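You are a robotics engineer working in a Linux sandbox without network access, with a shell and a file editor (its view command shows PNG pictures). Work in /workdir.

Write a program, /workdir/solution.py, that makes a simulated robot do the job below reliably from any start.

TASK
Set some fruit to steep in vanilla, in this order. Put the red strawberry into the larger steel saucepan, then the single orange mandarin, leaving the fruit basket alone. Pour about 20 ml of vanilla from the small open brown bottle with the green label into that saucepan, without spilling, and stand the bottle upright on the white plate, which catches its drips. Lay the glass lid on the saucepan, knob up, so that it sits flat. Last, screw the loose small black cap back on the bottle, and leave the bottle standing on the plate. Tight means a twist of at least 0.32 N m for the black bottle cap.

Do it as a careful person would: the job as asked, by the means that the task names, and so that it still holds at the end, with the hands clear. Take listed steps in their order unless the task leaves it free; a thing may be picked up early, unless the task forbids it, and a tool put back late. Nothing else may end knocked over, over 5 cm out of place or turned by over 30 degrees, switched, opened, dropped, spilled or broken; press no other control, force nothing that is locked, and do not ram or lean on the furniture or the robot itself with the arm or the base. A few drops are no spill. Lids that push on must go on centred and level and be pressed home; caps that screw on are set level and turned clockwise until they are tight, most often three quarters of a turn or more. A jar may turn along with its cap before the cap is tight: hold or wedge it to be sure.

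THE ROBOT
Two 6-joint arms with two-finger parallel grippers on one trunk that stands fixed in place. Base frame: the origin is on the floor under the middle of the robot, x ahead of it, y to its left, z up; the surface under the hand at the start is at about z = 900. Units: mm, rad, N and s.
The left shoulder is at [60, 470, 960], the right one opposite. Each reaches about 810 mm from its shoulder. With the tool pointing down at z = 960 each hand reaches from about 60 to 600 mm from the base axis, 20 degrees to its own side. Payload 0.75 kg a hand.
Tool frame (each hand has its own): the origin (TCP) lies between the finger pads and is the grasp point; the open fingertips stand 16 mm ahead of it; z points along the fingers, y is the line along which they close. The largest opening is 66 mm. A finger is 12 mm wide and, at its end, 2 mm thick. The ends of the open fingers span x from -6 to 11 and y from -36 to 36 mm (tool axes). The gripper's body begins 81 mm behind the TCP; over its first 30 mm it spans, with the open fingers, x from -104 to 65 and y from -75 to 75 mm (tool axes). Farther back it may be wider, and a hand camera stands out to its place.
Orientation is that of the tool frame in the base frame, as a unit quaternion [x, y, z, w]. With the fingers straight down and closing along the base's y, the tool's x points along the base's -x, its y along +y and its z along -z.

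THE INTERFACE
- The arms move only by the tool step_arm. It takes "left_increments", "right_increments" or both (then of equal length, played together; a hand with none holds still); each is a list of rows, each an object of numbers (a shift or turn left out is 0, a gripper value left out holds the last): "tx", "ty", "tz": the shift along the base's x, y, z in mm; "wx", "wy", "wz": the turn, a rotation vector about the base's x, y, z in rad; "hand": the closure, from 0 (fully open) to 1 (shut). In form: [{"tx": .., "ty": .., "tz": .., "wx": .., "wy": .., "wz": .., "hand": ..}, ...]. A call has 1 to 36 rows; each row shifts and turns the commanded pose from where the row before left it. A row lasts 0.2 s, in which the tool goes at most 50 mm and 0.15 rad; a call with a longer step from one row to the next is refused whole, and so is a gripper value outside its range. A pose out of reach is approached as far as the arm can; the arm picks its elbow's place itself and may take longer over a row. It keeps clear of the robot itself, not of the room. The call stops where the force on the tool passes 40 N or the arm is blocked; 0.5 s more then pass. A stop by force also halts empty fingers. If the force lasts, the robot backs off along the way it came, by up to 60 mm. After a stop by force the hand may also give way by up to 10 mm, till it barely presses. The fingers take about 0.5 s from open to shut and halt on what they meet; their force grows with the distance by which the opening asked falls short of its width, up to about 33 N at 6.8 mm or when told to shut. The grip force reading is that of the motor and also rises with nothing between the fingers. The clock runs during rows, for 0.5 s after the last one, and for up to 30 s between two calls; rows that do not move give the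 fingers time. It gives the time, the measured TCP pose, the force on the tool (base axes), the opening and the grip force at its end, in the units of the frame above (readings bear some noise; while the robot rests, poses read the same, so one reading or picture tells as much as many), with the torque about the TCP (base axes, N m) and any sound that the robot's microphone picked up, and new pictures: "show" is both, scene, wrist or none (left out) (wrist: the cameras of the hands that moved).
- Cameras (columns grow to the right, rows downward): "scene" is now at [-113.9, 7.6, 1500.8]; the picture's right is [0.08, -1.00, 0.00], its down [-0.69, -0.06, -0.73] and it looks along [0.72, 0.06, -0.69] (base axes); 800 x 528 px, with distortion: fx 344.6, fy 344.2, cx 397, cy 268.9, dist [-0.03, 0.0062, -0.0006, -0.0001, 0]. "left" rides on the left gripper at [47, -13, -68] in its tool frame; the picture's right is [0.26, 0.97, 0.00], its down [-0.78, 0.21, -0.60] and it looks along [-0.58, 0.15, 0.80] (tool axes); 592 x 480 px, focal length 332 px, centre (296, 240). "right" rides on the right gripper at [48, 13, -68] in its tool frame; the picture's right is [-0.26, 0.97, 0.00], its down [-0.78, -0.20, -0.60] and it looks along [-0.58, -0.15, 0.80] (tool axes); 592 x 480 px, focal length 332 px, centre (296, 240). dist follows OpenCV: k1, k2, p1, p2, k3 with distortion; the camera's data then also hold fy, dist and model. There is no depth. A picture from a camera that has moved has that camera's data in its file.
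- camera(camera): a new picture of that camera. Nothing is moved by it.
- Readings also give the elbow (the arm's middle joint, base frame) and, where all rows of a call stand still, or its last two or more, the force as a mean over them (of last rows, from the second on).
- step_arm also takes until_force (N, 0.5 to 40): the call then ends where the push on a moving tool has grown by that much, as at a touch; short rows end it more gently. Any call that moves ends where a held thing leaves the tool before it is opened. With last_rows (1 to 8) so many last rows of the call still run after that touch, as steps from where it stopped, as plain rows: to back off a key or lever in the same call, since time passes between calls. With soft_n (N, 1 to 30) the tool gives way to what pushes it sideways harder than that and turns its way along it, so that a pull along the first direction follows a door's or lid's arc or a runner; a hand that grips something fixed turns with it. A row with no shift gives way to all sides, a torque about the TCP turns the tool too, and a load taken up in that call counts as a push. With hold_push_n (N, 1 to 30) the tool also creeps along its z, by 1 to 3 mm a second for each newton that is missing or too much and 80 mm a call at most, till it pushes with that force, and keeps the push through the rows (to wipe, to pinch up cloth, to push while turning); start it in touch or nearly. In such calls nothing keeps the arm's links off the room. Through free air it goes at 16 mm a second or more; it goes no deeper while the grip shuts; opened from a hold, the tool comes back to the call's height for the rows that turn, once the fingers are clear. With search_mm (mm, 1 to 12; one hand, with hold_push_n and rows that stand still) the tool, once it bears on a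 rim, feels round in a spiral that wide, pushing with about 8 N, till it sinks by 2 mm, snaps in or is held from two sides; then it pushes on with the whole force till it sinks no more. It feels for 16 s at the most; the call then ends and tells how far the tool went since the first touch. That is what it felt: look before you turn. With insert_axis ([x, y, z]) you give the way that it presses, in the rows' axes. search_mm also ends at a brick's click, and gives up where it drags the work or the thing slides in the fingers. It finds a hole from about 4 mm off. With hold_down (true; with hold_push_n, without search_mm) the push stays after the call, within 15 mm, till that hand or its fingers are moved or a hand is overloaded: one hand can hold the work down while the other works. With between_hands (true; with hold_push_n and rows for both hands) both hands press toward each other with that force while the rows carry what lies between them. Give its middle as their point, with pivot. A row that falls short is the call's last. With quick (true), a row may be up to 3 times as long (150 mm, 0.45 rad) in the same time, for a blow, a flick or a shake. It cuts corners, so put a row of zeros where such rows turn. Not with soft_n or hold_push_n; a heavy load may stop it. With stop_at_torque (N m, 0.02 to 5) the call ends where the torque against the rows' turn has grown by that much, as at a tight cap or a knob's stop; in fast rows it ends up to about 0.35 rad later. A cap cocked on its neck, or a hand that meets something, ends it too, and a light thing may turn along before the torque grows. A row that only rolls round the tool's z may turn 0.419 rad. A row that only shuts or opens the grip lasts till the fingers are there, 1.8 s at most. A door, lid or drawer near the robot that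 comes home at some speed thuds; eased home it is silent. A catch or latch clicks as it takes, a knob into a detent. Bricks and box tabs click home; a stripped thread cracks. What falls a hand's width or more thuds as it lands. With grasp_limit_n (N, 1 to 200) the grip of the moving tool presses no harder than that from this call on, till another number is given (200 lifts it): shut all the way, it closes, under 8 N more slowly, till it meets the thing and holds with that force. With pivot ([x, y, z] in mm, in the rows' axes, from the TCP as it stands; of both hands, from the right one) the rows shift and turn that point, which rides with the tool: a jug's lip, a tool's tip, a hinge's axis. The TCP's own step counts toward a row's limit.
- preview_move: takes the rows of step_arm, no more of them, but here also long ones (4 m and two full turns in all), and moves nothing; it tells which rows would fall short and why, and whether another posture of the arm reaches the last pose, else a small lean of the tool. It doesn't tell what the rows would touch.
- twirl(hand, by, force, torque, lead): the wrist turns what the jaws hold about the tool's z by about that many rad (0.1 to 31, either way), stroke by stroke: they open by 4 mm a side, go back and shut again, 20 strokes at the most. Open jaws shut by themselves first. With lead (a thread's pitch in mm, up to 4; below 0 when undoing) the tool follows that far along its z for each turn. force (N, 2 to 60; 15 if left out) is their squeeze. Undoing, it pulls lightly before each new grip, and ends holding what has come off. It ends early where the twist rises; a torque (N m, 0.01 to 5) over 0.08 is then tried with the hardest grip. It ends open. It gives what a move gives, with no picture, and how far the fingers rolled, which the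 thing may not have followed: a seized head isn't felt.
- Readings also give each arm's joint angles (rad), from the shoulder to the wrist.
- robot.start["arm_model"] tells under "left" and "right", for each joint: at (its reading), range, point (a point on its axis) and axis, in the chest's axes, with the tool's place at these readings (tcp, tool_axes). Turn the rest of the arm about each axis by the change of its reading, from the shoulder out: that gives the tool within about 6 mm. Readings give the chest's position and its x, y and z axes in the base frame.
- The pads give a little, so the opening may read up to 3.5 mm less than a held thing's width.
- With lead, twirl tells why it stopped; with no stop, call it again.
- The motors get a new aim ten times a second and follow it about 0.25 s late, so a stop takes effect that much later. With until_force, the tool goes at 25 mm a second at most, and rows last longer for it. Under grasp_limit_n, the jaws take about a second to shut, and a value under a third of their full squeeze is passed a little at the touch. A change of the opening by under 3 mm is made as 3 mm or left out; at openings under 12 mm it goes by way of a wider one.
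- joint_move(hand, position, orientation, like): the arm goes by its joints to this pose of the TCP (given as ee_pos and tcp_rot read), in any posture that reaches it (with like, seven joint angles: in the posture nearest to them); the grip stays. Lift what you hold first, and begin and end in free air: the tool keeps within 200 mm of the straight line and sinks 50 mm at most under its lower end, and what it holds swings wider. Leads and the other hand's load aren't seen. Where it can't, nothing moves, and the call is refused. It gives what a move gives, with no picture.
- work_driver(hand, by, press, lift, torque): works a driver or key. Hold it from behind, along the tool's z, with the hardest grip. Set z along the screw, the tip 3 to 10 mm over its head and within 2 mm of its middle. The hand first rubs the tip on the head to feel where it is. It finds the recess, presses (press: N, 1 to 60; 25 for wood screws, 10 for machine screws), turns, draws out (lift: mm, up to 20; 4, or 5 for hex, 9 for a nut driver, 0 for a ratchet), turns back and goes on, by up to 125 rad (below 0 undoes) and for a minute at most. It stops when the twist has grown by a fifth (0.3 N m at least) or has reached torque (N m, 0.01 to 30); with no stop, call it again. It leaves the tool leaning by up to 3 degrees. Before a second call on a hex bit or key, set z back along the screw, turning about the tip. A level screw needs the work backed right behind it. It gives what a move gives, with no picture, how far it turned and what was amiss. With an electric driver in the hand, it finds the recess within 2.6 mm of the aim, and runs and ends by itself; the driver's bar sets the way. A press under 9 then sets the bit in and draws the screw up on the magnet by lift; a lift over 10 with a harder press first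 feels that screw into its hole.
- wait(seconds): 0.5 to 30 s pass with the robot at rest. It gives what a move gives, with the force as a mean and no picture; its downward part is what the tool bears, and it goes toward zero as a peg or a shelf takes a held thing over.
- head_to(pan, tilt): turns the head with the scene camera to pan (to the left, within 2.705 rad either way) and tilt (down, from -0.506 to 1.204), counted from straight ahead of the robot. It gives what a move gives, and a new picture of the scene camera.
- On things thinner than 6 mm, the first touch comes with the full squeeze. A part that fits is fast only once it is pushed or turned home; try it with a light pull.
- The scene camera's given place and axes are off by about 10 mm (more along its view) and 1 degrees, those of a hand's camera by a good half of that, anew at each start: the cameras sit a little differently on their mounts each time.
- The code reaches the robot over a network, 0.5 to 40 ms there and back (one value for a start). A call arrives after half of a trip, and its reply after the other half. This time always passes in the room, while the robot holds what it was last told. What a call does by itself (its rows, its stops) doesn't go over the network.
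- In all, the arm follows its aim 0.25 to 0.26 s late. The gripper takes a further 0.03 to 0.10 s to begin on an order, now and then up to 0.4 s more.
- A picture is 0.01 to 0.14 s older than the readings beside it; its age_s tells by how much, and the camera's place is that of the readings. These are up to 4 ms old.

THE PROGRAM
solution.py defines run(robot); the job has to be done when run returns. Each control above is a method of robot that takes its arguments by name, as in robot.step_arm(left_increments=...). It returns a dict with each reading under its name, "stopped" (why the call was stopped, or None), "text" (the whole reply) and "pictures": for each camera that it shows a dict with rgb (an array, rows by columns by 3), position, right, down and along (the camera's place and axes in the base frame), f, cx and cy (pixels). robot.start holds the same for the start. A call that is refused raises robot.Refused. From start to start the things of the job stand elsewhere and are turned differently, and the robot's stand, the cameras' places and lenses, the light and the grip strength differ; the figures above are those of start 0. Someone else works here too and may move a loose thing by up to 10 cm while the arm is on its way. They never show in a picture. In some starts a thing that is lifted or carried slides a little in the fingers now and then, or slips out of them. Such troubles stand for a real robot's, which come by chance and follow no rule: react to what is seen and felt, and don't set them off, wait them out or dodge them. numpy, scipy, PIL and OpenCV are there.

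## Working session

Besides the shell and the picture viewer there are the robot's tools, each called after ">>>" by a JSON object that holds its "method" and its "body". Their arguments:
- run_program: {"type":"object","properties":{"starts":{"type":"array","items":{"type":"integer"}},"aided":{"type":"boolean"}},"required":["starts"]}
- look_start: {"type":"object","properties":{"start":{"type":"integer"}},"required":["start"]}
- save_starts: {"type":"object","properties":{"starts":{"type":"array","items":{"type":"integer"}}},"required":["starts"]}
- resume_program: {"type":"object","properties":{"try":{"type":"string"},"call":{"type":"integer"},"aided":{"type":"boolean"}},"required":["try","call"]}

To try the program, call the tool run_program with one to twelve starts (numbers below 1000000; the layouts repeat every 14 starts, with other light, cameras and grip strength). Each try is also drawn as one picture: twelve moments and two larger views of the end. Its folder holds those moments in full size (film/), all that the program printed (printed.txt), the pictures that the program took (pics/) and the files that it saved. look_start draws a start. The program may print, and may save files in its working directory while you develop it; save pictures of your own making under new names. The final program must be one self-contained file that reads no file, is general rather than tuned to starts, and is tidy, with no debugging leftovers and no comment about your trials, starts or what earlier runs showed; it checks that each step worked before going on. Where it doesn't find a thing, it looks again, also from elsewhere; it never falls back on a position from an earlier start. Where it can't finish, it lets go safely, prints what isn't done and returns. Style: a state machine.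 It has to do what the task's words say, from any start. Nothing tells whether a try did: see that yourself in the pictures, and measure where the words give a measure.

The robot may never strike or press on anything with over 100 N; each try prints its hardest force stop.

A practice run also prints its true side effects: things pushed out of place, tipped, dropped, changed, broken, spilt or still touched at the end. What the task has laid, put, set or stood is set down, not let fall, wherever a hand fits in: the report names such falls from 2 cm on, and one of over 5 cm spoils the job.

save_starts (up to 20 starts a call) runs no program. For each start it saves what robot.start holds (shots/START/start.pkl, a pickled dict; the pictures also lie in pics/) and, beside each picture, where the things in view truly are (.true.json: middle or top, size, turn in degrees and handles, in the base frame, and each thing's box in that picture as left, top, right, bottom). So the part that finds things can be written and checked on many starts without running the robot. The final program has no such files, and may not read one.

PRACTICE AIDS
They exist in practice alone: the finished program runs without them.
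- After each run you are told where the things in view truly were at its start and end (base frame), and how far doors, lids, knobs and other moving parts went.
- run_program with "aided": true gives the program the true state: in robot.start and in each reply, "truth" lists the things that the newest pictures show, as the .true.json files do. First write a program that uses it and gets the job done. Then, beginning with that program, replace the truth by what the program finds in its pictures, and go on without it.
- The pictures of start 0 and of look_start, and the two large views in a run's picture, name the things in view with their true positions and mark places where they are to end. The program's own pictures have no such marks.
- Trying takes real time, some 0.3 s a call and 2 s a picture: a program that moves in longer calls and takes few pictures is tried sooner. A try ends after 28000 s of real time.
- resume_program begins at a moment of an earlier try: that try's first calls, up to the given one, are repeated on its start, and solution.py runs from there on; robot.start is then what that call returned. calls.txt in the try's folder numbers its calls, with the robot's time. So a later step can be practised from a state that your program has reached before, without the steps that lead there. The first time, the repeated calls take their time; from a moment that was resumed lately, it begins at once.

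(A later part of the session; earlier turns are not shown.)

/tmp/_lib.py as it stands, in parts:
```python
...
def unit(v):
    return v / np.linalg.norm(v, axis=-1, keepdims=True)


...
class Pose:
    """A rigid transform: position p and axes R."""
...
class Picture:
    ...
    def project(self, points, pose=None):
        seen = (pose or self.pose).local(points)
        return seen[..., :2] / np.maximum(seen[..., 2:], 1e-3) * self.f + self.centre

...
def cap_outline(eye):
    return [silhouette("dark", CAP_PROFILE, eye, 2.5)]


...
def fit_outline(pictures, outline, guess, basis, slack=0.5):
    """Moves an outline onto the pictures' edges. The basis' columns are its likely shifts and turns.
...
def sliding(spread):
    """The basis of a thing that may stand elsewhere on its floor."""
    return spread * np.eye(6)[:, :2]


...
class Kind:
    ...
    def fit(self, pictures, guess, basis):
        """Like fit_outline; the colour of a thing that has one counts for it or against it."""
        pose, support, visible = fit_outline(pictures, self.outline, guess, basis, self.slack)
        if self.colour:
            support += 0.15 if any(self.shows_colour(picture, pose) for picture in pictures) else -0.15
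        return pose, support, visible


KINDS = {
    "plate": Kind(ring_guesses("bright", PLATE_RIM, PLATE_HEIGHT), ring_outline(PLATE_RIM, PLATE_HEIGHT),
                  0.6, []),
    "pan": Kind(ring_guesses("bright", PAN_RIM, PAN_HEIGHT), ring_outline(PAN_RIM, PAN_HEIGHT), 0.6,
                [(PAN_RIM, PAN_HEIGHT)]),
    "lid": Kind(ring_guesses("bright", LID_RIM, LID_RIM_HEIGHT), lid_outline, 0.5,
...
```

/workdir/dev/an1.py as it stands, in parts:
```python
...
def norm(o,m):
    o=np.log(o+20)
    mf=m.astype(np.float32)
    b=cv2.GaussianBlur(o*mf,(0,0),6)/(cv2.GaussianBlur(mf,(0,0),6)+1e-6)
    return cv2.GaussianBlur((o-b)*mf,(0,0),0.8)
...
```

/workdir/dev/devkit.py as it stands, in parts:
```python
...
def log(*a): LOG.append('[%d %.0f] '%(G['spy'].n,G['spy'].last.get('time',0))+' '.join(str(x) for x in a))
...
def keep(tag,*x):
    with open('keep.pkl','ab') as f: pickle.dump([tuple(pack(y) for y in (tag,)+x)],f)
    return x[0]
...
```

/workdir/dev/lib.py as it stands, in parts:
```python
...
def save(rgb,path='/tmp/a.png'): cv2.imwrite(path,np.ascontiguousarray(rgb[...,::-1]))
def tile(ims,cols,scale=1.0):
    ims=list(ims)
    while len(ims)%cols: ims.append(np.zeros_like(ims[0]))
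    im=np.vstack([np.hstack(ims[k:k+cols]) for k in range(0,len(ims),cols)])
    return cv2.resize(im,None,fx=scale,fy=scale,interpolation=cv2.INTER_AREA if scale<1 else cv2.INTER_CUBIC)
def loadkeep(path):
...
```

```bash
cd /workdir/dev; cat parts/40_things.py; grep -E "fit cap \[39|sight cap" ../runs/061_start73/log.txt | cut -c1-150
```

```text
# ----------------------------------------------------------------------------------------------
# The things of the job: their shapes, and how they are found in pictures
# ----------------------------------------------------------------------------------------------

# A thing's frame has its origin in the middle of its underside.
PAN_INSIDE, PAN_RIM, PAN_HEIGHT, PAN_FLOOR = 82.0, 89.2, 92.7, 4.0
PLATE_WELL, PLATE_RIM, PLATE_HEIGHT, PLATE_FLOOR = 66.0, 100.0, 20.4, 6.0
LID_RIM, LID_RIM_HEIGHT, KNOB_RADIUS, KNOB_HEIGHT = 89.9, 10.7, 21.0, 52.0
LID_SEAT = PAN_HEIGHT - 5.5     # how high the lid's underside lies when it is on the pan
BOTTLE_RADIUS, BOTTLE_HEIGHT, LABEL = 24.7, 123.5, (10.0, 65.5)
CAP_RADIUS, CAP_HEIGHT, CAP_TOP = 13.5, 16.0, (13.3, 15.7)
CAP_SEAT = 9.7                  # how far the loose cap sinks over the neck
LID_GLASS, MOUTH_OUTSIDE, MOUTH_INSIDE = 78.8, 10.0, 8.5
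KNOB_PROFILE = ((0, 31.2), (11.8, 31.2), (8.8, 41.4), (12, 44.5), (19.1, 47), (20.3, 49), (20.8, 53.6),
                (19.3, 56.7), (12.3, 58.6), (0, 58.6))
BOTTLE_PROFILE = ((0, 0), (22.5, 0), (24.7, 3), (24.7, 68), (23.5, 75), (21.5, 80.3), (16.5, 85.8),
                  (11.1, 90.7), (10.2, 95), (11.6, 107.2), (9.9, 111), (9.9, 123.5), (0, 123.5))
CAP_PROFILE = ((0, 0), (13.5, 0), (13.5, 14.8), (12.3, 16), (0, 16))
FRUIT = ("strawberry", "mandarin")
SMALL = FRUIT + ("bottle", "cap")
SEARCH_LOW, SEARCH_HIGH = np.array([220.0, -520.0]), np.array([780.0, 600.0])


def tone(picture, name):
    """Channels that are the higher, the more a pixel is bright, dark or warm; or all three colours."""
    if name not in picture.tones:
        r, g, b = cv2.split(cv2.GaussianBlur(picture.rgb.astype(np.float32), (0, 0), 0.6))
        picture.tones[name] = {"bright": lambda: [np.sqrt(r + g + b) / 14],
                               "dark": lambda: [np.sqrt(r + g + b) / -14],
                               "warm": lambda: [4 * (r - b) / (r + b + 300)],
                               "any": lambda: [np.sqrt(channel) / 8 for channel in (r, g, b)]}[name]()
    return picture.tones[name]


def coloured(picture, name):
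    r, g, b = cv2.split(cv2.GaussianBlur(picture.rgb.astype(np.float32), (0, 0), 1.5))
    if name == "red":
        return (r > 1.55 * g + 6) & (r > 1.55 * b + 6) & (g - b < 0.2 * (r - b))
    if name == "orange":
        return (r > 1.6 * b + 30) & (g - b > 0.2 * (r - b)) & (g - b < 0.75 * (r - b))
    return (g > 1.15 * r + 4) & (b > 1.05 * r + 2) & (b < 1.1 * g)


# An outline is a list of edges: the tone that is high inside, and points with their tangents and
# outward directions.

def radials(angles):
    return np.c_[np.cos(angles), np.sin(angles), 0 * angles]


def arc(name, radius, z, angles, outward=None):
    radial = radials(angles)
    outward = radial if outward is None else np.tile(outward, (len(angles), 1))
    return name, radius * radial + z * UP, np.cross(UP, radial), outward


def silhouette(name, profile, eye, spacing):
    """The edge, as seen from the eye, of a turned body with these corners (radius, z) from below up."""
    radius, z = np.transpose(profile)
    dr, dz = np.diff(radius), np.diff(z)
    facing, distance = np.arctan2(eye[1], eye[0]), np.hypot(eye[0], eye[1])
    halves = np.arccos(np.clip((dz * radius[:-1] + dr * (eye[2] - z[:-1])) / (dz * distance + 1e-9), -1, 1))
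    normals = unit(np.c_[dz, -dr])
    rows = []    # angle, radius, z, the tangent's radial, round and upward parts, the normal's two

    def shares(length):
        count = int(length / spacing + 0.5)
        return (np.arange(count) + 0.5) / max(count, 1)
    for k, half in enumerate(halves):
        if 0 < half < np.pi:
            rows += [(half, radius[k] + s * dr[k], z[k] + s * dz[k], dr[k], 0, dz[k], *normals[k])
                     for s in shares(np.hypot(dr[k], dz[k]))]
        if k:
            turn = halves[k - 1] - half
            rows += [(half + s * turn, radius[k], z[k], 0, 1, 0, *(normals[k] + normals[k - 1]))
                     for s in shares(abs(turn) * radius[k])]
    rows = np.tile(np.reshape(rows, (-1, 8)), (2, 1))
    radial = radials(facing + rows[:, 0] * np.repeat([1, -1], len(rows) // 2))
    points = rows[:, 1:2] * radial + rows[:, 2:3] * UP
    tangents = unit(rows[:, 3:4] * radial + rows[:, 4:5] * np.cross(UP, radial) + rows[:, 5:6] * UP)
    levels = np.arange(z[0] + 0.5, z[-1], 2)
    share = (levels - points[:, 2:]) / (eye[2] - points[:, 2:] + 1e-6)
    passing = np.linalg.norm(points[:, None, :2] + share[..., None] * (eye - points)[:, None, :2], axis=2)
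    free = np.all(passing > np.interp(levels, z, radius) - 0.4, 1)
    return name, points[free], tangents[free], (rows[:, 6:7] * radial + rows[:, 7:8] * UP)[free]


FULL_CIRCLE = np.linspace(0, 2 * np.pi, 120, endpoint=False)


def ring_outline(radius, z):
    return lambda eye: [arc("bright", radius, z, FULL_CIRCLE)]


def lid_outline(eye):
    """From above its steel ring, from close by its knob."""
    edges = []
    if eye[2] > 110:
        edges += [arc("bright", LID_RIM, LID_RIM_HEIGHT, FULL_CIRCLE),
                  arc("any", LID_GLASS, LID_RIM_HEIGHT, FULL_CIRCLE[::2])]
    if np.linalg.norm(eye) < 330 or not edges:
        edges.append(silhouette("any", KNOB_PROFILE, eye, 3))
    return edges


def ball_outline(radius, half_height, middle):
    axes = np.array([radius, radius, half_height])

    def outline(eye):
        toward = (eye - middle * UP) / axes
        u = unit(np.cross(toward, [1.0, 0.1, 0.0]))
        angles = np.linspace(0, 2 * np.pi, 48, endpoint=False)[:, None]
        radial = np.cos(angles) * u + np.sin(angles) * np.cross(unit(toward), u)
        share = 1 / max(toward @ toward, 1.1)
        rim = share * toward + np.sqrt(1 - share) * radial
        return [("warm", rim * axes + middle * UP, unit(np.cross(toward, radial) * axes), radial)]
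    return outline


def bottle_outline(eye):
    """Without the top, which the cap may cover."""
    name, *edge = silhouette("any", BOTTLE_PROFILE, eye, 4)
    half = np.arccos(min(BOTTLE_RADIUS / (np.hypot(eye[0], eye[1]) + 1e-6), 1))
    front = np.arctan2(eye[1], eye[0]) + half * np.linspace(-0.85, 0.85, int(10 * half))
    return [(name, *(part[edge[0][:, 2] < 106] for part in edge)),
            arc("bright", BOTTLE_RADIUS, LABEL[1], front, UP), arc("bright", BOTTLE_RADIUS, LABEL[0], front, -UP)]


def mouth_outline(_):
    return [arc("any", radius, 0, FULL_CIRCLE[::3]) for radius in (MOUTH_OUTSIDE, MOUTH_INSIDE)]


def capped_outline(eye):
    """The cap on the neck, in the mouth's frame."""
    return [silhouette("any", np.array(CAP_PROFILE) - [0, CAP_SEAT + 2], eye, 2.5)]


def cap_outline(eye):
    return [silhouette("dark", CAP_PROFILE, eye, 2.5)]


def probes(pictures, outline, pose):
    """For each edge in view: picture, tone, points, pixels, normals and pixels per mm; and how many
    whole outlines' worth that is."""
    found, visible = [], 0.0
    for picture in pictures:
        edges = outline(pose.local(picture.pose.p))
        for name, points, tangents, outwards in edges:
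            uv, along, out = (picture.project(pose.place(points + 0.1 * d)) for d in (0, tangents, outwards))
            normals = (along - uv)[:, ::-1] * [1, -1]
            normals /= np.linalg.norm(normals, axis=1, keepdims=True) + 1e-9
            normals *= np.where(((out - uv) * normals).sum(1, keepdims=True) < 0, 1, -1)
            depth = picture.pose.local(pose.place(points))[:, 2]
            shown = picture.shows(uv, 4) & (depth > 25)
            if shown.any():
                visible += shown.sum() / sum(len(edge[1]) for edge in edges)
                found.append((picture, name, points[shown], uv[shown], normals[shown],
                              picture.f / np.median(depth[shown])))
    return found, visible


def best_match(edges, guess, basis):
    """The step, among the likely ones, that lays the edges on the most contrast."""
    tables, slopes = [], []
    for picture, name, points, uv, normals, _ in edges:
        slope = np.transpose([((picture.project(guess.nudged(0.01 * column).place(points)) - uv) * normals).sum(1)
                              for column in basis.T]) * 100
        pitch = max(np.linalg.norm(slope, axis=1).max() / 20, 0.5)
        table = np.maximum(slopes_across(tone(picture, name), uv, normals, pitch * np.arange(-60, 61)), 0)
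        table = (table / (table + 0.05)).astype(np.float32)
        tables.append(cv2.GaussianBlur(table, (13, 1), 1.6) - cv2.blur(table, (31, 1)))
        slopes.append(slope / pitch)
    table, slope = np.vstack(tables), np.vstack(slopes)
    _, strengths, directions = np.linalg.svd(slope, full_matrices=False)
    ranges = [np.linspace(-2.5, 2.5, 2 * int(1.2 * strength / np.sqrt(len(slope))) + 1) * (strength**2 > len(slope))
              for strength in strengths[:3]]
    steps = np.stack(np.meshgrid(*ranges), -1).reshape(-1, len(ranges)) @ directions[:3]
    steps = steps[(steps**2).sum(1) < 8]
    columns = np.clip(np.round(steps @ slope.T).astype(int) + 60, 0, 120)
    return steps[np.argmax(table[np.arange(len(table)), columns].mean(1) - 0.003 * (steps**2).sum(1))]


def fit_outline(pictures, outline, guess, basis, slack=0.5):
    """Moves an outline onto the pictures' edges. The basis' columns are its likely shifts and turns.

    Returns the pose, the share of the visible outline that lies on edges, and how many whole
    outlines' worth was visible.
    """
    def misfit(x):
        pose = guess.nudged(basis @ x)
        return np.concatenate([((picture.project(pose.place(points)) - found) * normals).sum(1) / noise
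                               for picture, points, found, normals, noise in seen] + [x])

    edges, visible = probes(pictures, outline, guess)
    if sum(len(edge[2]) for edge in edges) < 10:
        return guess, 0.0, visible
    step = best_match(edges, guess, basis)
    for reach in (2.5, 2.0):
        edges, visible = probes(pictures, outline, guess.nudged(basis @ step))
        seen = []
        for picture, name, points, uv, normals, scale in edges:
            offset, slope = strongest_edges(tone(picture, name), uv, normals, max(2 * reach * slack * scale, reach))
            good = slope > 0.035
            seen.append((picture, points[good], (uv + offset[:, None] * normals)[good], normals[good],
                         np.hypot(0.5, scale * slack)))
        if sum(len(edge[1]) for edge in seen) < 10:
            return guess, 0.0, visible
        step = least_squares(misfit, step, loss="cauchy", max_nfev=8).x
    fitting = np.sum(np.abs(misfit(step)[:-len(step)]) < 1.1)
    return guess.nudged(basis @ step), fitting / sum(len(edge[2]) for edge in edges), visible


def sliding(spread):
    """The basis of a thing that may stand elsewhere on its floor."""
    return spread * np.eye(6)[:, :2]


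def about(basis, pivot, origin):
    """A basis of shifts and turns of the pivot, as those of the origin."""
    return np.vstack([basis[:3] + np.cross(basis[3:].T, origin - pivot).T, basis[3:]])


def blob_guesses(colour, height, area):
    """Places under patches of a colour that have about the right size."""
    def guesses(pictures, floor):
        found = []
        for picture in pictures:
            mask = cv2.morphologyEx((coloured(picture, colour) & picture.clear).astype(np.uint8),
                                    cv2.MORPH_CLOSE, np.ones((7, 7), np.uint8))
            _, _, stats, middles = cv2.connectedComponentsWithStats(mask)
            for pixels, uv in zip(stats[1:, 4], middles[1:]):
                point = picture.on_level(uv, floor + height)
                share = pixels * (picture.pose.local(point)[2] / picture.f) ** 2 / area
                if pixels > 25 and 0.12 < share < 2.5:
                    if colour == "teal":
                        point = point + 18 * unit(at_height(point - picture.pose.p, 0))
                    found.append((abs(np.log(share)), at_height(point, floor)))
        return [point for _, point in sorted(found, key=lambda entry: entry[0])]
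    return guesses


def ring_guesses(name, radius, height):
    """Places where the pictures, laid flat at the ring's height, show a circle of its size."""
    pitch = min(2.5, radius / 9)
    size = ((SEARCH_HIGH - SEARCH_LOW) / pitch).astype(int)
    y, x = np.mgrid[-int(radius / pitch) - 3:int(radius / pitch) + 4,
                    -int(radius / pitch) - 3:int(radius / pitch) + 4].astype(np.float32) + 1e-3
    ring = np.exp(-0.5 * (np.hypot(x, y) - radius / pitch) ** 2)
    ring /= ring.sum()

    def guesses(pictures, floor):
        votes, voters = 0.0, 0.3
        for picture in pictures:
            view = floor + height, SEARCH_LOW, size, pitch
            flat = picture.from_above(tone(picture, name)[0], *view)
            valid = cv2.erode(picture.from_above(picture.clear.astype(np.float32), *view), np.ones((3, 3)))
            rows, columns = np.indices(flat.shape)
            points = np.stack([columns * pitch + SEARCH_LOW[0], rows * pitch + SEARCH_LOW[1],
                               np.full(flat.shape, floor + height)], -1)
            valid = ((valid > 0.99) & (picture.pose.local(points)[..., 2] > 10)).astype(np.float32)
            gy, gx = np.gradient(cv2.GaussianBlur(flat, (0, 0), 0.7))
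            weight = valid / (np.hypot(gx, gy) + 0.08)
            votes = votes - sum(cv2.filter2D(g * weight, -1, ring * d / np.hypot(x, y),
                                             borderType=cv2.BORDER_CONSTANT) for g, d in ((gx, x), (gy, y)))
            voters = voters + cv2.filter2D(valid, -1, ring, borderType=cv2.BORDER_CONSTANT)
        score = (votes / voters).astype(np.float32)
        peaks = np.argwhere((score == cv2.dilate(score, np.ones((15, 15)))) & (score > 0.08))
        peaks = peaks[np.argsort(-score[tuple(peaks.T)])]
        return [at_height(peak[::-1] * pitch + SEARCH_LOW, floor) for peak in peaks]
    return guesses


class Kind:
    """How a thing looks, and the columns (radius, height) that it fills."""

    def __init__(self, guesses, outline, slack, columns, colour=None, share=0.0, least=0.45):
        self.guesses, self.outline, self.slack, self.columns = guesses, outline, slack, columns
        self.colour, self.share, self.least = colour, share, least
        self.middle = np.vstack([edge[1] for edge in outline(np.array([500.0, 0, 500]))])[:, 2].mean()

    def shows_colour(self, picture, pose):
        points = np.vstack([edge[1] for edge in self.outline(pose.local(picture.pose.p))])
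        inside = picture.clear & ~picture.hiding(pose.place(points)).clear
        return inside.sum() > 30 and coloured(picture, self.colour)[inside].mean() > self.share

    def fit(self, pictures, guess, basis):
        """Like fit_outline; the colour of a thing that has one counts for it or against it."""
        pose, support, visible = fit_outline(pictures, self.outline, guess, basis, self.slack)
        if self.colour:
            support += 0.15 if any(self.shows_colour(picture, pose) for picture in pictures) else -0.15
        return pose, support, visible


KINDS = {
    "plate": Kind(ring_guesses("bright", PLATE_RIM, PLATE_HEIGHT), ring_outline(PLATE_RIM, PLATE_HEIGHT),
                  0.6, []),
    "pan": Kind(ring_guesses("bright", PAN_RIM, PAN_HEIGHT), ring_outline(PAN_RIM, PAN_HEIGHT), 0.6,
                [(PAN_RIM, PAN_HEIGHT)]),
    "lid": Kind(ring_guesses("bright", LID_RIM, LID_RIM_HEIGHT), lid_outline, 0.5,
                [(LID_RIM, 16), (60, 30), (KNOB_RADIUS, 58)]),
    "strawberry": Kind(blob_guesses("red", 20, 1250), ball_outline(18.3, 22, 18.5), 1.8, [(22, 44)], "red", 0.4),
    "mandarin": Kind(blob_guesses("orange", 23, 2800), ball_outline(32, 27.5, 22.5), 1.5, [(31, 46)], "orange", 0.4),
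    "bottle": Kind(blob_guesses("teal", 34, 1100), bottle_outline, 0.5,
                   [(BOTTLE_RADIUS, 85), (13, BOTTLE_HEIGHT)], "teal", 0.02),
    "cap": Kind(ring_guesses("dark", CAP_RADIUS + 1, CAP_HEIGHT - 5), cap_outline, 0.4,
                [(CAP_RADIUS, CAP_HEIGHT)]),
}
# On the dark counter, what stands out of the cap is the sheen of its top.
FALLEN_CAP = Kind(ring_guesses("bright", *CAP_TOP), ring_outline(*CAP_TOP), 0.4, [], least=0.66)


def kind_on(name, floor):
    return FALLEN_CAP if name == "cap" and floor < COUNTER + 1 else KINDS[name]


def find(name, pictures, floor=COUNTER, near=None, within=140, least=0.0):
    """The place of a thing that stands on the floor, or None where the pictures do not show it."""
    kind = kind_on(name, floor)
    tried, best = [], (max(least, kind.least), None)

    def guesses():
        if near is not None:
            yield at_height(near, floor)
        yield from kind.guesses(pictures, floor)
    for guess in guesses():
        if (np.any(guess[:2] < SEARCH_LOW) or np.any(guess[:2] > SEARCH_HIGH)
                or near is not None and flat_distance(guess, near) > within
                or any(flat_distance(guess, other) < 10 for other in tried)):
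            continue
        pose, support, visible = kind.fit(pictures, Pose(guess), sliding(6))
        note("fit", name, guess, pose, support, visible)
        if support > 0.75 and visible > 0.14 and near is not None and flat_distance(pose.p, near) < 5:
            return pose.p
        tried.append(pose.p if support > 0.6 else np.zeros(3))
        best = max(best, (support * min(visible / 0.6, 1), pose.p), key=lambda option: option[0])
        if len(tried) > 4:
            break
    return best[1]


def true_scale(pictures):
    """By how much the pictures' common frame must grow for the steel rings to have their known size."""
    ratios = []
    for name in ("pan", "lid"):
        place = find(name, pictures)
        for picture in pictures if place is not None else ():
            toward = np.r_[unit(picture.pose.p - place), 0, 0, 0]
            pose, support, visible = fit_outline([picture], KINDS[name].outline, Pose(place),
                                                 np.c_[sliding(1.5), 3 * toward])
            if support > 0.6 and visible > 0.75:
                ratios.append((picture.pose.p[2] - pose.p[2]) / (picture.pose.p[2] - COUNTER))
    return np.clip(np.median(ratios), 0.985, 1.015) if ratios else 1.0


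[42 61]     fit cap [394.  -65.7 906. ] [393.6 -65.8 906. ] 0.41 4.13
[42 61]   sight cap None truth ([395.0, -62.0, 914.0], 0) [0, 0]
[70 126]     fit cap [394.  -65.7 906. ] [393.6 -66.7 906. ] 0.45 4.00
[70 126]   sight cap None truth ([395.0, -62.0, 914.0], 0) [0, 0]
[98 192]     fit cap [394.  -65.7 906. ] [393.7 -66.9 906. ] 0.45 4.00
[98 192]   sight cap [393.7 -66.9 906. ] truth ([395.0, -62.0, 914.0], 0) [0, 0]
[99 192]     fit cap [393.7 -66.9 906. ] [393.7 -66.9 906. ] 0.00 1.00
```

```bash
cd /workdir/dev; for f in ../runs/05[5-9]_*/log.txt ../runs/061*/log.txt; do awk -v f=$f '/STATE survey/{n++} n==1 && /fit cap/{ if($(NF-1)>b){b2=b;b=$(NF-1)} else if($(NF-1)>b2 && b-$(NF-1)>0.03) b2=$(NF-1)} n==1 && /sight cap/{print substr(f,9,12), b, b2; exit}' $f; done | sort -k2 -n | head -20; sed -n 1,152p parts/60_job.py
```

```text
061_start73/ 0.41 0.37
059_start73/ 0.45 0.29
059_start76/ 0.51 0.31
061_start76/ 0.54 0.24
057_start62/ 0.55 0.54
057_start105 0.60 0.36
057_start109 0.61 0.55
055_start50/ 0.64 0.35
055_start44/ 0.67 0.39
057_start65/ 0.67 0.41
061_start71/ 0.67 0.57
055_start47/ 0.69 0.32
057_start57/ 0.69 0.33
059_start79/ 0.69 0.37
055_start45/ 0.70 0.31
055_start46/ 0.70 0.27
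057_start58/ 0.70 0.36
059_start68/ 0.70 0.52
059_start71/ 0.70 0.41
059_start72/ 0.70 0.41
# ----------------------------------------------------------------------------------------------
# Skills: looking, travelling, taking and putting
# ----------------------------------------------------------------------------------------------

SAFE_HEIGHT = COUNTER + 100.0      # hands and loads travel above this, over the kitchen's clutter


class Worker:
    def __init__(self, robot):
        self.rig, self.room = Rig(robot), Room()
        self.arms = self.rig.arms
        self.head_error = np.zeros(6)
        self.stowed = set()     # what lies in the pan or on another thing

    def loads(self):
        return [arm.load for arm in self.arms.values() if arm.load]

    # ---- looking

    def sight(self, name, pictures, within=140):
        """Looks for a thing near its last place, and notes where it is."""
        known = self.room.places.get(name)
        if name == "cap" and "bottle" in self.room.places and "bottle" not in self.loads():
            pictures = [picture.hiding(self.room.places["bottle"] + load_skin("bottle")) for picture in pictures]
        ways = [lambda: self.by_outline(name, pictures, known, within)]
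        if name in FRUIT and known is not None:
            ways.insert(0 if self.room.in_pan(known) else 1, lambda: self.by_colour_in_pan(name, pictures))
        place = next((place for place in (way() for way in ways) if place is not None), None)
        note("sight", name, pictures, place)
        for picture in pictures:
            picture.tones.clear()
        if place is not None:
            self.room.update(name, place)
        return place

    def by_outline(self, name, pictures, known, within):
        floors = [COUNTER if known is None else self.room.floor(name, known)]
        for floor in (COUNTER + PLATE_FLOOR, COUNTER) if name == "cap" else floors:
            place = find(name, pictures, floor, known, within)
            if place is not None and abs(self.room.floor(name, place) - floor) > 1:
                place = find(name, pictures, self.room.floor(name, place), place, 25)
            if place is not None:
                return place
        return None

    def by_colour_in_pan(self, name, pictures):
        """In the pan a fruit may be half hidden; outside it, the steel may mirror it."""
        for picture in pictures:
            for guess in KINDS[name].guesses([picture], COUNTER + PAN_FLOOR):
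                if over_pan_wall(self.room.places["pan"], picture.pose.p, guess + GRIPS[name].height * UP):
                    return guess
        return None

    def view(self, arm):
        """A picture of the hand's camera, less what its load and the other arm hide."""
        picture = arm.look().hiding(*self.arms[OTHER[arm.hand]].parts()[:4])
        return picture.hiding((arm.pose @ arm.held).place(load_skin(arm.load))) if arm.load in SMALL else picture

    def head_picture(self):
        picture = Picture(self.rig.call("camera", camera="scene")["pictures"]["scene"])
        picture.pose = picture.pose.nudged(self.head_error)
        loads = [(arm.pose @ arm.held).place(load_skin(arm.load)) for arm in self.arms.values() if arm.load]
        return picture.hiding(*loads, *(part for arm in self.arms.values() for part in arm.parts()))

    def align_head(self):
        """Finds the scene camera's error from the things whose places are known."""
        picture, points, pixels = self.head_picture(), np.zeros((0, 3)), np.zeros((0, 2))
        for name, place in self.room.places.items():
            seen = find(name, [picture], place[2], place, 60)
            if seen is not None:
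                points = np.vstack([points, place + KINDS[name].middle * UP])
                pixels = np.vstack([pixels, picture.project(seen + KINDS[name].middle * UP)])

        def misfit(step):
            gaps = picture.project(points, picture.pose.nudged(step)) - pixels
            return np.r_[gaps.ravel() / 0.5, step / [12, 12, 12, 0.02, 0.02, 0.02]]
        step = least_squares(misfit, np.zeros(6), loss="soft_l1", x_scale="jac").x
        self.head_error = self.head_error + step
        note("head", len(points), step * [1, 1, 1, 57, 57, 57], misfit(step)[:-6] / 2)
        note("keep", "head", picture)

    def glance(self):
        """Notes where somebody has moved things to, as far as the scene camera shows it."""
        picture, room = self.head_picture(), self.room
        for name, place in room.places.items():
            if name == "cap" or name in self.stowed or name in self.loads():
                continue
            _, support, visible = KINDS[name].fit([picture], Pose(place), sliding(2.5))
            if visible > 0.7 and support < 0.42:
                seen = find(name, [picture], place[2], place, least=support + 0.15)
                if seen is not None and flat_distance(seen, place) > 12:
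                    room.update(name, at_height(seen, room.floor(name, seen)))
                note("glance", name, place, seen, support)
        note("keep", "glance", picture)

    def sweep(self, hands, look, z=1130):
        """Pictures of the whole counter: a near row, and a far one with the hand rolled over."""
        pictures = []
        for hand in hands:
            arm, side = self.alone(hand), INWARD[hand]
            for pose in ([polar_pose(hand, side * yaw, 330, z, -0.1) for yaw in (0.25, 0.6, 0.95)]
                         + [polar_pose(hand, side * yaw, 600, z, 0.8, side * 2.95) for yaw in (0.9, 0.6, 0.3)]):
                self.travel(arm, leaned_out(hand, pose))
                pictures.append(look(arm))
        return pictures

    def seek(self, name, hand=None):
        """Finds a thing anew: from near its last place, from beside that, then all over the counter."""
        known = self.room.places[name]
        free = [hand for hand in HANDS if not self.arms[hand].load]
        hand = hand or min(free, key=lambda hand: flat_distance(known, SHOULDER[hand]))
        arm = self.alone(hand)
        views = [overhead(hand, known), overhead(hand, known, 100, 0.1)]
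        if name == "pan" or not self.room.in_pan(known):
            views = [vantage(hand, known), views[0], vantage(hand, known, 0.25), views[1]]
        for pose in views:
            self.travel(arm, pose)
            if self.sight(name, [self.view(arm)]) is not None:
                return self.room.places[name]
        if self.sight(name, self.sweep(free, self.view), within=2000) is None:
            raise Trouble(f"the {name} is nowhere to be seen")
        return self.room.places[name]

    def align(self, arm, name):
        """Corrects the hand's pose and a near thing's place against each other."""
        picture, place = self.view(arm), self.room.places[name]
        basis = sliding(4)
        if name in FRUIT:
            # Seen from the side, an uneven shape tells little about its distance.
            toward = unit(place - picture.pose.p) * [1, 1, 0]
            basis[:3] -= 0.95 * np.outer(toward, toward @ basis[:3])
        else:
            basis = np.c_[basis, 0.3 * arm.wobble(place)] if picture.located else np.c_[basis / 2, arm.wobble(place)]
        pose, support, visible = kind_on(name, place[2]).fit([picture], Pose(place), basis)
        note("align", arm, name, picture, place, pose, support, visible)
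        if support < 0.5 or visible < 0.12:
            raise Trouble(f"the {name} is not where it was")
        if picture.located:
            place = at_height(pose.p, place[2])
            self.room.update(name, place)
        arm.believe(Pose(place) @ pose.inverse() @ arm.pose)
        return place

    def holder(self, name):
        for arm in self.arms.values():
            if arm.load == name:
                return arm
        raise Trouble(f"no hand holds the {name}")

    def still_holds(self, arm):
        return GRIPS[arm.load].fits(arm.opening)
```

```bash
cd /workdir/dev; cat lib.py | head -50; cat > t71.py <<'E'
from v import *
rows=[]
for run in sys.argv[1:]:
    K=loadkeep(glob.glob('/workdir/runs/%s*/keep.pkl'%run)[0])
    S=[k[1] for k in K if k[0]=='survey'][:12]
    L=open(glob.glob('/workdir/runs/%s*/log.txt'%run)[0]).read()
    import re
    m=re.search(r'sight cap \[\s*([-\d.]+)\s+([-\d.]+)\s+([-\d.]+)',L);c=np.array([float(x) for x in m.groups()])
    n=0
    for p in S:
        pose,s,v=KINDS['cap'].fit([p],Pose(c),sliding(6))
        if v<0.3: continue
        uv=p.project((c+[0,0,8])[None])[0].astype(int)
        print(run,(pose.p-c)[:2].round(1),'%.2f %.2f'%(s,v),'dist %.0f'%np.linalg.norm(p.pose.p-c),p.matches if hasattr(p,'matches') else '')
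        im=cv2.resize(np.pad(p.rgb,((30,30),(30,30),(0,0)))[uv[1]:uv[1]+60,uv[0]:uv[0]+60],None,fx=4,fy=4,interpolation=cv2.INTER_CUBIC)
        for e in cap_outline(p.pose.p-c):
            for q in p.project(c+e[1]): cv2.circle(im,tuple(((q-uv+30+0.5)*4).astype(int)),1,(255,0,255),-1)
        rows.append(im);n+=1
    rows+=[np.zeros((240,240,3),np.uint8)]*(-n%6)
save(tile(rows,6,1))
E
python t71.py 061_start73 061_start76 057_start62
```

```text
import glob,pickle,time,os
_src=''.join(open(f).read() for f in sorted(glob.glob('/workdir/dev/parts/*.py')))
open('/tmp/_lib.py','w').write(_src)
exec(compile(_src,'/tmp/_lib.py','exec'))
def note(*a): pass
np.set_printoptions(precision=2,suppress=True,linewidth=200)
def save(rgb,path='/tmp/a.png'): cv2.imwrite(path,np.ascontiguousarray(rgb[...,::-1]))
def tile(ims,cols,scale=1.0):
    ims=list(ims)
    while len(ims)%cols: ims.append(np.zeros_like(ims[0]))
    im=np.vstack([np.hstack(ims[k:k+cols]) for k in range(0,len(ims),cols)])
    return cv2.resize(im,None,fx=scale,fy=scale,interpolation=cv2.INTER_AREA if scale<1 else cv2.INTER_CUBIC)
def loadkeep(path):
    out=[];f=open(path,'rb');rows=[]
    while f.peek(1): rows+=pickle.load(f)
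    for k in rows:
        row=[]
        for x in k:
            if isinstance(x,dict) and 'rgb' in x and 'pose' in x:
                p=Picture.__new__(Picture);p.__dict__.update(x);p.pose=Pose(*x['pose']);p.tones={};p.grey=cv2.cvtColor(p.rgb,cv2.COLOR_RGB2GRAY).astype(np.float32);p.clear=np.unpackbits(x['clear'])[:p.grey.size].reshape(p.grey.shape)>0;x=p
            elif isinstance(x,tuple) and len(x)==2 and getattr(x[1],'shape',0)==(3,3): x=Pose(*x)
            row.append(x)
        out.append(row)
    return out
TN={'pan':'saucepan','plate':'side plate','lid':'saucepan lid','strawberry':'strawberry','mandarin':'mandarin','bottle':'vanilla extract bottle','cap':'black bottle cap'}
def overlay(p,outline,pose,r,size=260,z=25,img=None,gamma=0.7):
    c=pose.place([0,0,z]);uv=p.project(c);k=size/2/(r*p.f/max(p.pose.local(c)[2],30))
    M=np.array([[k,0,size/2-k*uv[0]],[0,k,size/2-k*uv[1]]])
    im=cv2.warpAffine(p.rgb if img is None else img,M,(size,size),flags=cv2.INTER_CUBIC);im=(255*(im/255.)**gamma).astype(np.uint8)
    for n,pts,_,_ in outline(pose.local(p.pose.p)):
        for q in p.project(pose.place(pts))*k+M[:,2]:
            if np.all(np.abs(q)<2000): cv2.circle(im,tuple(int(round(v)) for v in q),1,(255,0,255),-1)
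    return im
def tonergb(p,n): return np.repeat(np.clip(tone(p,n)*100+60,0,255).astype(np.uint8)[...,None],3,2)
061_start73 [1.6 3. ] 0.41 1.00 dist 379 
061_start73 [-0.1  0.5] 0.67 1.00 dist 305 
061_start73 [-0.8  1.2] 0.43 1.00 dist 456 
061_start73 [-0.3  0.3] 0.65 1.00 dist 318 
061_start76 [-0.4 -0.5] 0.43 1.00 dist 461 
061_start76 [-0.4  0.8] 0.88 0.72 dist 331 
061_start76 [ 1.5 -1.4] 0.59 1.00 dist 344 
061_start76 [ 0.2 -0. ] 1.00 1.00 dist 306 
061_start76 [-1.  -0.9] 1.00 0.50 dist 357 
057_start62 [0.1 0.3] 0.58 1.00 dist 461 
057_start62 [0.2 0.5] 0.54 1.00 dist 362 
057_start62 [-0.   0.5] 0.70 1.00 dist 321 
```

View /tmp/a.png

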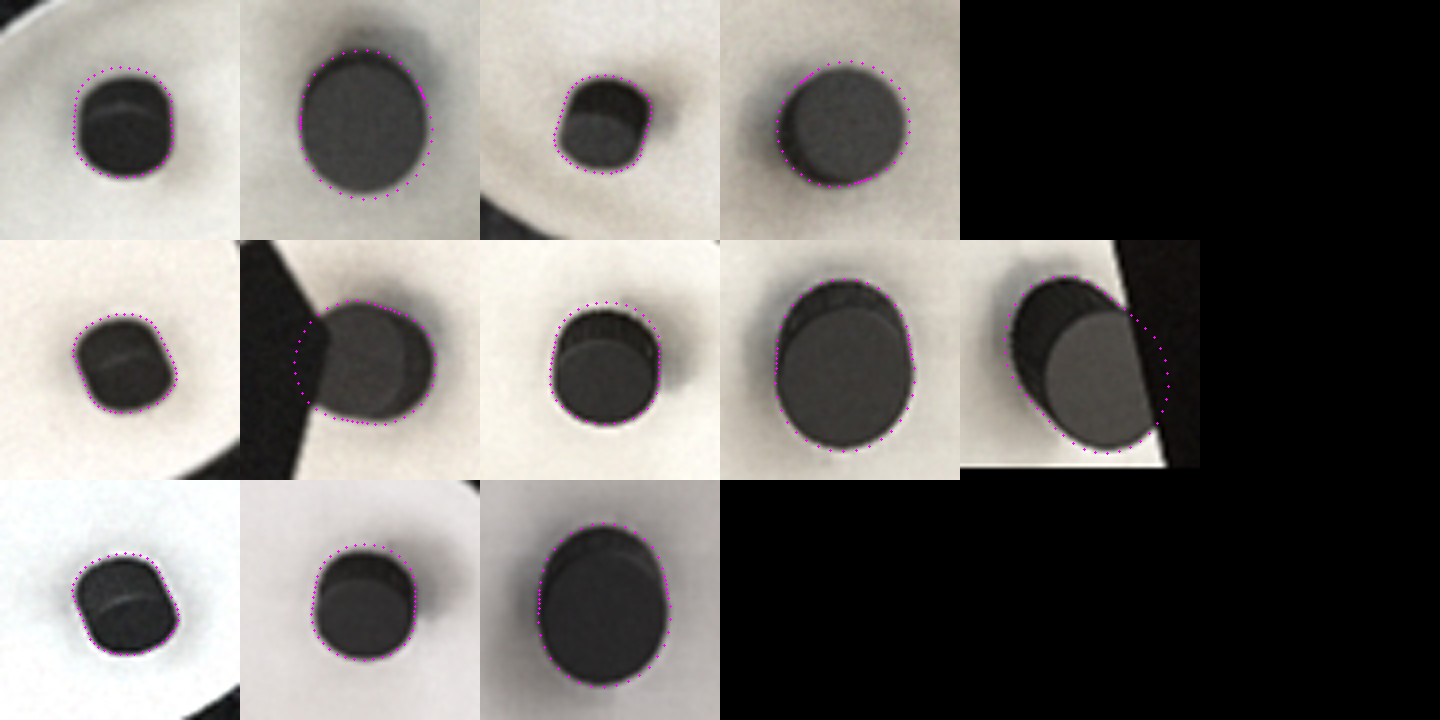

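```bash
cd /workdir/dev; grep -n "def floor" -A12 parts/45_room.py; grep -n "def on_plate" -A5 parts/45_room.py; grep -n '"dark"\|cap_outline' parts/*.py; cat > t72.py <<'E'
import re,glob,numpy as np
res={}
for f in sorted(glob.glob('/workdir/runs/05[5-9]_*/log.txt')+glob.glob('/workdir/runs/061*/log.txt')):
    L=open(f).read().split('STATE survey')
    if len(L)<2: continue
    fits=[]
    for l in L[1].split('STATE')[0].split('\n'):
        m=re.search(r'fit (\w+) \[.*?\] \[\s*([-\d.]+)\s+([-\d.]+).*\] ([-\d.]+) ([-\d.]+)',l)
        if m: fits.append((m[1],float(m[2]),float(m[3]),float(m[4])*min(float(m[5])/.6,1)))
        m=re.search(r'sight (\w+) \[\s*([-\d.]+)\s+([-\d.]+)',l)
        if m:
            x,y=float(m[2]),float(m[3]);F=[q for q in fits if q[0]==m[1]]
            good=max([q[3] for q in F if np.hypot(q[1]-x,q[2]-y)<15]+[0]);bad=max([q[3] for q in F if np.hypot(q[1]-x,q[2]-y)>=15]+[0])
            res.setdefault(m[1],[]).append((good,bad,f[14:26]));fits=[]
for n,r in res.items():
    print(n,len(r),'lowest',sorted(r)[:4],'\n    least margin',sorted(r,key=lambda q:q[0]-q[1])[:3])
E
python t72.py
cat > t73.py <<'E'
from v import *
import re
base=cap_outline
def shrunk(k):
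    def o(eye):
        n,p,t,w=base(eye)[0];return [(n,p-k*np.linalg.norm(eye)*unit(w),t,w)]
    return o
for run in ['061_start73','061_start76','057_start62','057_start105','057_start109','055_start50','061_start71','061_start66','061_start67','061_start69','061_start77']:
    K=loadkeep(glob.glob('/workdir/runs/%s*/keep.pkl'%run)[0])
    S=[k[1] for k in K if k[0]=='survey'][:12]
    L=open(glob.glob('/workdir/runs/%s*/log.txt'%run)[0]).read()
    m=re.search(r'sight cap \[\s*([-\d.]+)\s+([-\d.]+)\s+([-\d.]+)',L);c=np.array([float(x) for x in m.groups()])
    print(run,[round(fit_outline(S,shrunk(k),Pose(c),sliding(6),sl)[1],2) for sl in (0.4,0.6) for k in (0,0.001,0.002,0.003)])
E
python t73.py
```

```text
83:    def floor(self, name, point):
84-        """The height at which the thing would stand at this point."""
85-        if name == "lid" and self.in_pan(point):
86-            return COUNTER + LID_SEAT
87-        if name in SMALL and self.on_plate(point):
88-            return COUNTER + PLATE_FLOOR
89-        return COUNTER + PAN_FLOOR * (name in FRUIT and self.in_pan(point))
90-
91-    def above_ground(self, points):
92-        """The least height of the points over the counter and the plate."""
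93-        radius = flat_distance(points, self.places["plate"])
94-        plate = np.interp(radius, [PLATE_WELL, PLATE_RIM, PLATE_RIM + 3, PLATE_RIM + 8],
95-                          [PLATE_FLOOR, PLATE_HEIGHT, PLATE_HEIGHT, 0])
80:    def on_plate(self, point):
81-        return "plate" in self.places and flat_distance(point, self.places["plate"]) < PLATE_WELL + 10
82-
83-    def floor(self, name, point):
84-        """The height at which the thing would stand at this point."""
85-        if name == "lid" and self.in_pan(point):
parts/40_things.py:29:                               "dark": lambda: [np.sqrt(r + g + b) / -14],
parts/40_things.py:138:def cap_outline(eye):
parts/40_things.py:139:    return [silhouette("dark", CAP_PROFILE, eye, 2.5)]
parts/40_things.py:305:    "cap": Kind(ring_guesses("dark", CAP_RADIUS + 1, CAP_HEIGHT - 5), cap_outline, 0.4,
plate 38 lowest [(0.78, 0.47, '057_start55/'), (0.85, 0.209, '059_start76/'), (0.85, 0.24750000000000003, '061_start76/'), (0.88, 0.25, '061_start68/')] 
    least margin [(0.78, 0.47, '057_start55/'), (0.91, 0.37, '055_start41/'), (0.93, 0.36400000000000005, '057_start62/')]
pan 38 lowest [(0.87, 0.4, '057_start55/'), (0.89, 0.18, '061_start73/'), (0.89, 0.19, '059_start73/'), (0.9, 0.27, '061_start66/')] 
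    least margin [(0.87, 0.4, '057_start55/'), (0.9, 0.35, '059_start66/'), (0.94, 0.37, '055_start52/')]
lid 38 lowest [(0.69, 0.27, '059_start73/'), (0.69, 0.29, '061_start73/'), (0.72, 0.48, '057_start109'), (0.74, 0.32, '057_start65/')] 
    least margin [(0.72, 0.48, '057_start109'), (0.77, 0.44, '057_start55/'), (0.81, 0.45, '059_start69/')]
strawberry 38 lowest [(0.97, 0.47, '057_start60/'), (0.97, 0.47, '059_start69/'), (0.97, 0.48, '059_start68/'), (0.98, 0.45, '061_start69/')] 
    least margin [(1.05, 0.58, '061_start76/'), (0.97, 0.48, '059_start68/'), (1.09, 0.6, '057_start57/')]
mandarin 38 lowest [(0.9, -0.0, '057_start109'), (0.9, 0.26, '061_start73/'), (0.91, 0.24, '059_start73/'), (0.94, 0.18, '061_start68/')] 
    least margin [(0.98, 0.4, '059_start66/'), (1.03, 0.42, '059_start76/'), (0.99, 0.37, '057_start54/')]
bottle 38 lowest [(0.65, 0.35, '061_start76/'), (0.66, 0.31, '057_start55/'), (0.69, 0.38, '059_start73/'), (0.7, 0, '061_start73/')] 
    least margin [(0.65, 0.35, '061_start76/'), (0.69, 0.38, '059_start73/'), (0.7, 0.37, '059_start76/')]
cap 37 lowest [(0.45, 0.29, '059_start73/'), (0.51, 0.31, '059_start76/'), (0.54, 0.24, '061_start76/'), (0.54, 0.48, '057_start62/')] 
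    least margin [(0.54, 0.48, '057_start62/'), (0.67, 0.5604999999999999, '061_start71/'), (0.45, 0.29, '059_start73/')]
061_start73 [np.float64(0.44), np.float64(0.8), np.float64(0.87), np.float64(0.89), np.float64(0.68), np.float64(0.83), np.float64(0.93), np.float64(0.95)]
061_start76 [np.float64(0.54), np.float64(0.79), np.float64(0.9), np.float64(0.77), np.float64(0.69), np.float64(0.83), np.float64(0.93), np.float64(0.92)]
057_start62 [np.float64(0.54), np.float64(0.83), np.float64(0.88), np.float64(0.64), np.float64(0.68), np.float64(0.87), np.float64(0.91), np.float64(0.84)]
057_start105 [np.float64(0.59), np.float64(0.85), np.float64(0.9), np.float64(0.72), np.float64(0.75), np.float64(0.86), np.float64(0.92), np.float64(0.89)]
057_start109 [np.float64(0.61), np.float64(0.84), np.float64(0.89), np.float64(0.68), np.float64(0.76), np.float64(0.88), np.float64(0.92), np.float64(0.86)]
055_start50 [np.float64(0.63), np.float64(0.86), np.float64(0.97), np.float64(0.77), np.float64(0.75), np.float64(0.92), np.float64(0.99), np.float64(0.94)]
061_start71 [np.float64(0.67), np.float64(0.85), np.float64(0.87), np.float64(0.68), np.float64(0.77), np.float64(0.88), np.float64(0.92), np.float64(0.73)]
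061_start66 [np.float64(0.77), np.float64(0.92), np.float64(0.87), np.float64(0.64), np.float64(0.87), np.float64(0.93), np.float64(0.95), np.float64(0.73)]
061_start67 [np.float64(0.81), np.float64(0.89), np.float64(0.8), np.float64(0.65), np.float64(0.84), np.float64(0.91), np.float64(0.9), np.float64(0.72)]
061_start69 [np.float64(0.77), np.float64(0.89), np.float64(0.9), np.float64(0.66), np.float64(0.84), np.float64(0.9), np.float64(0.94), np.float64(0.73)]
061_start77 [np.float64(0.8), np.float64(0.88), np.float64(0.93), np.float64(0.6), np.float64(0.85), np.float64(0.9), np.float64(0.95), np.float64(0.77)]
```

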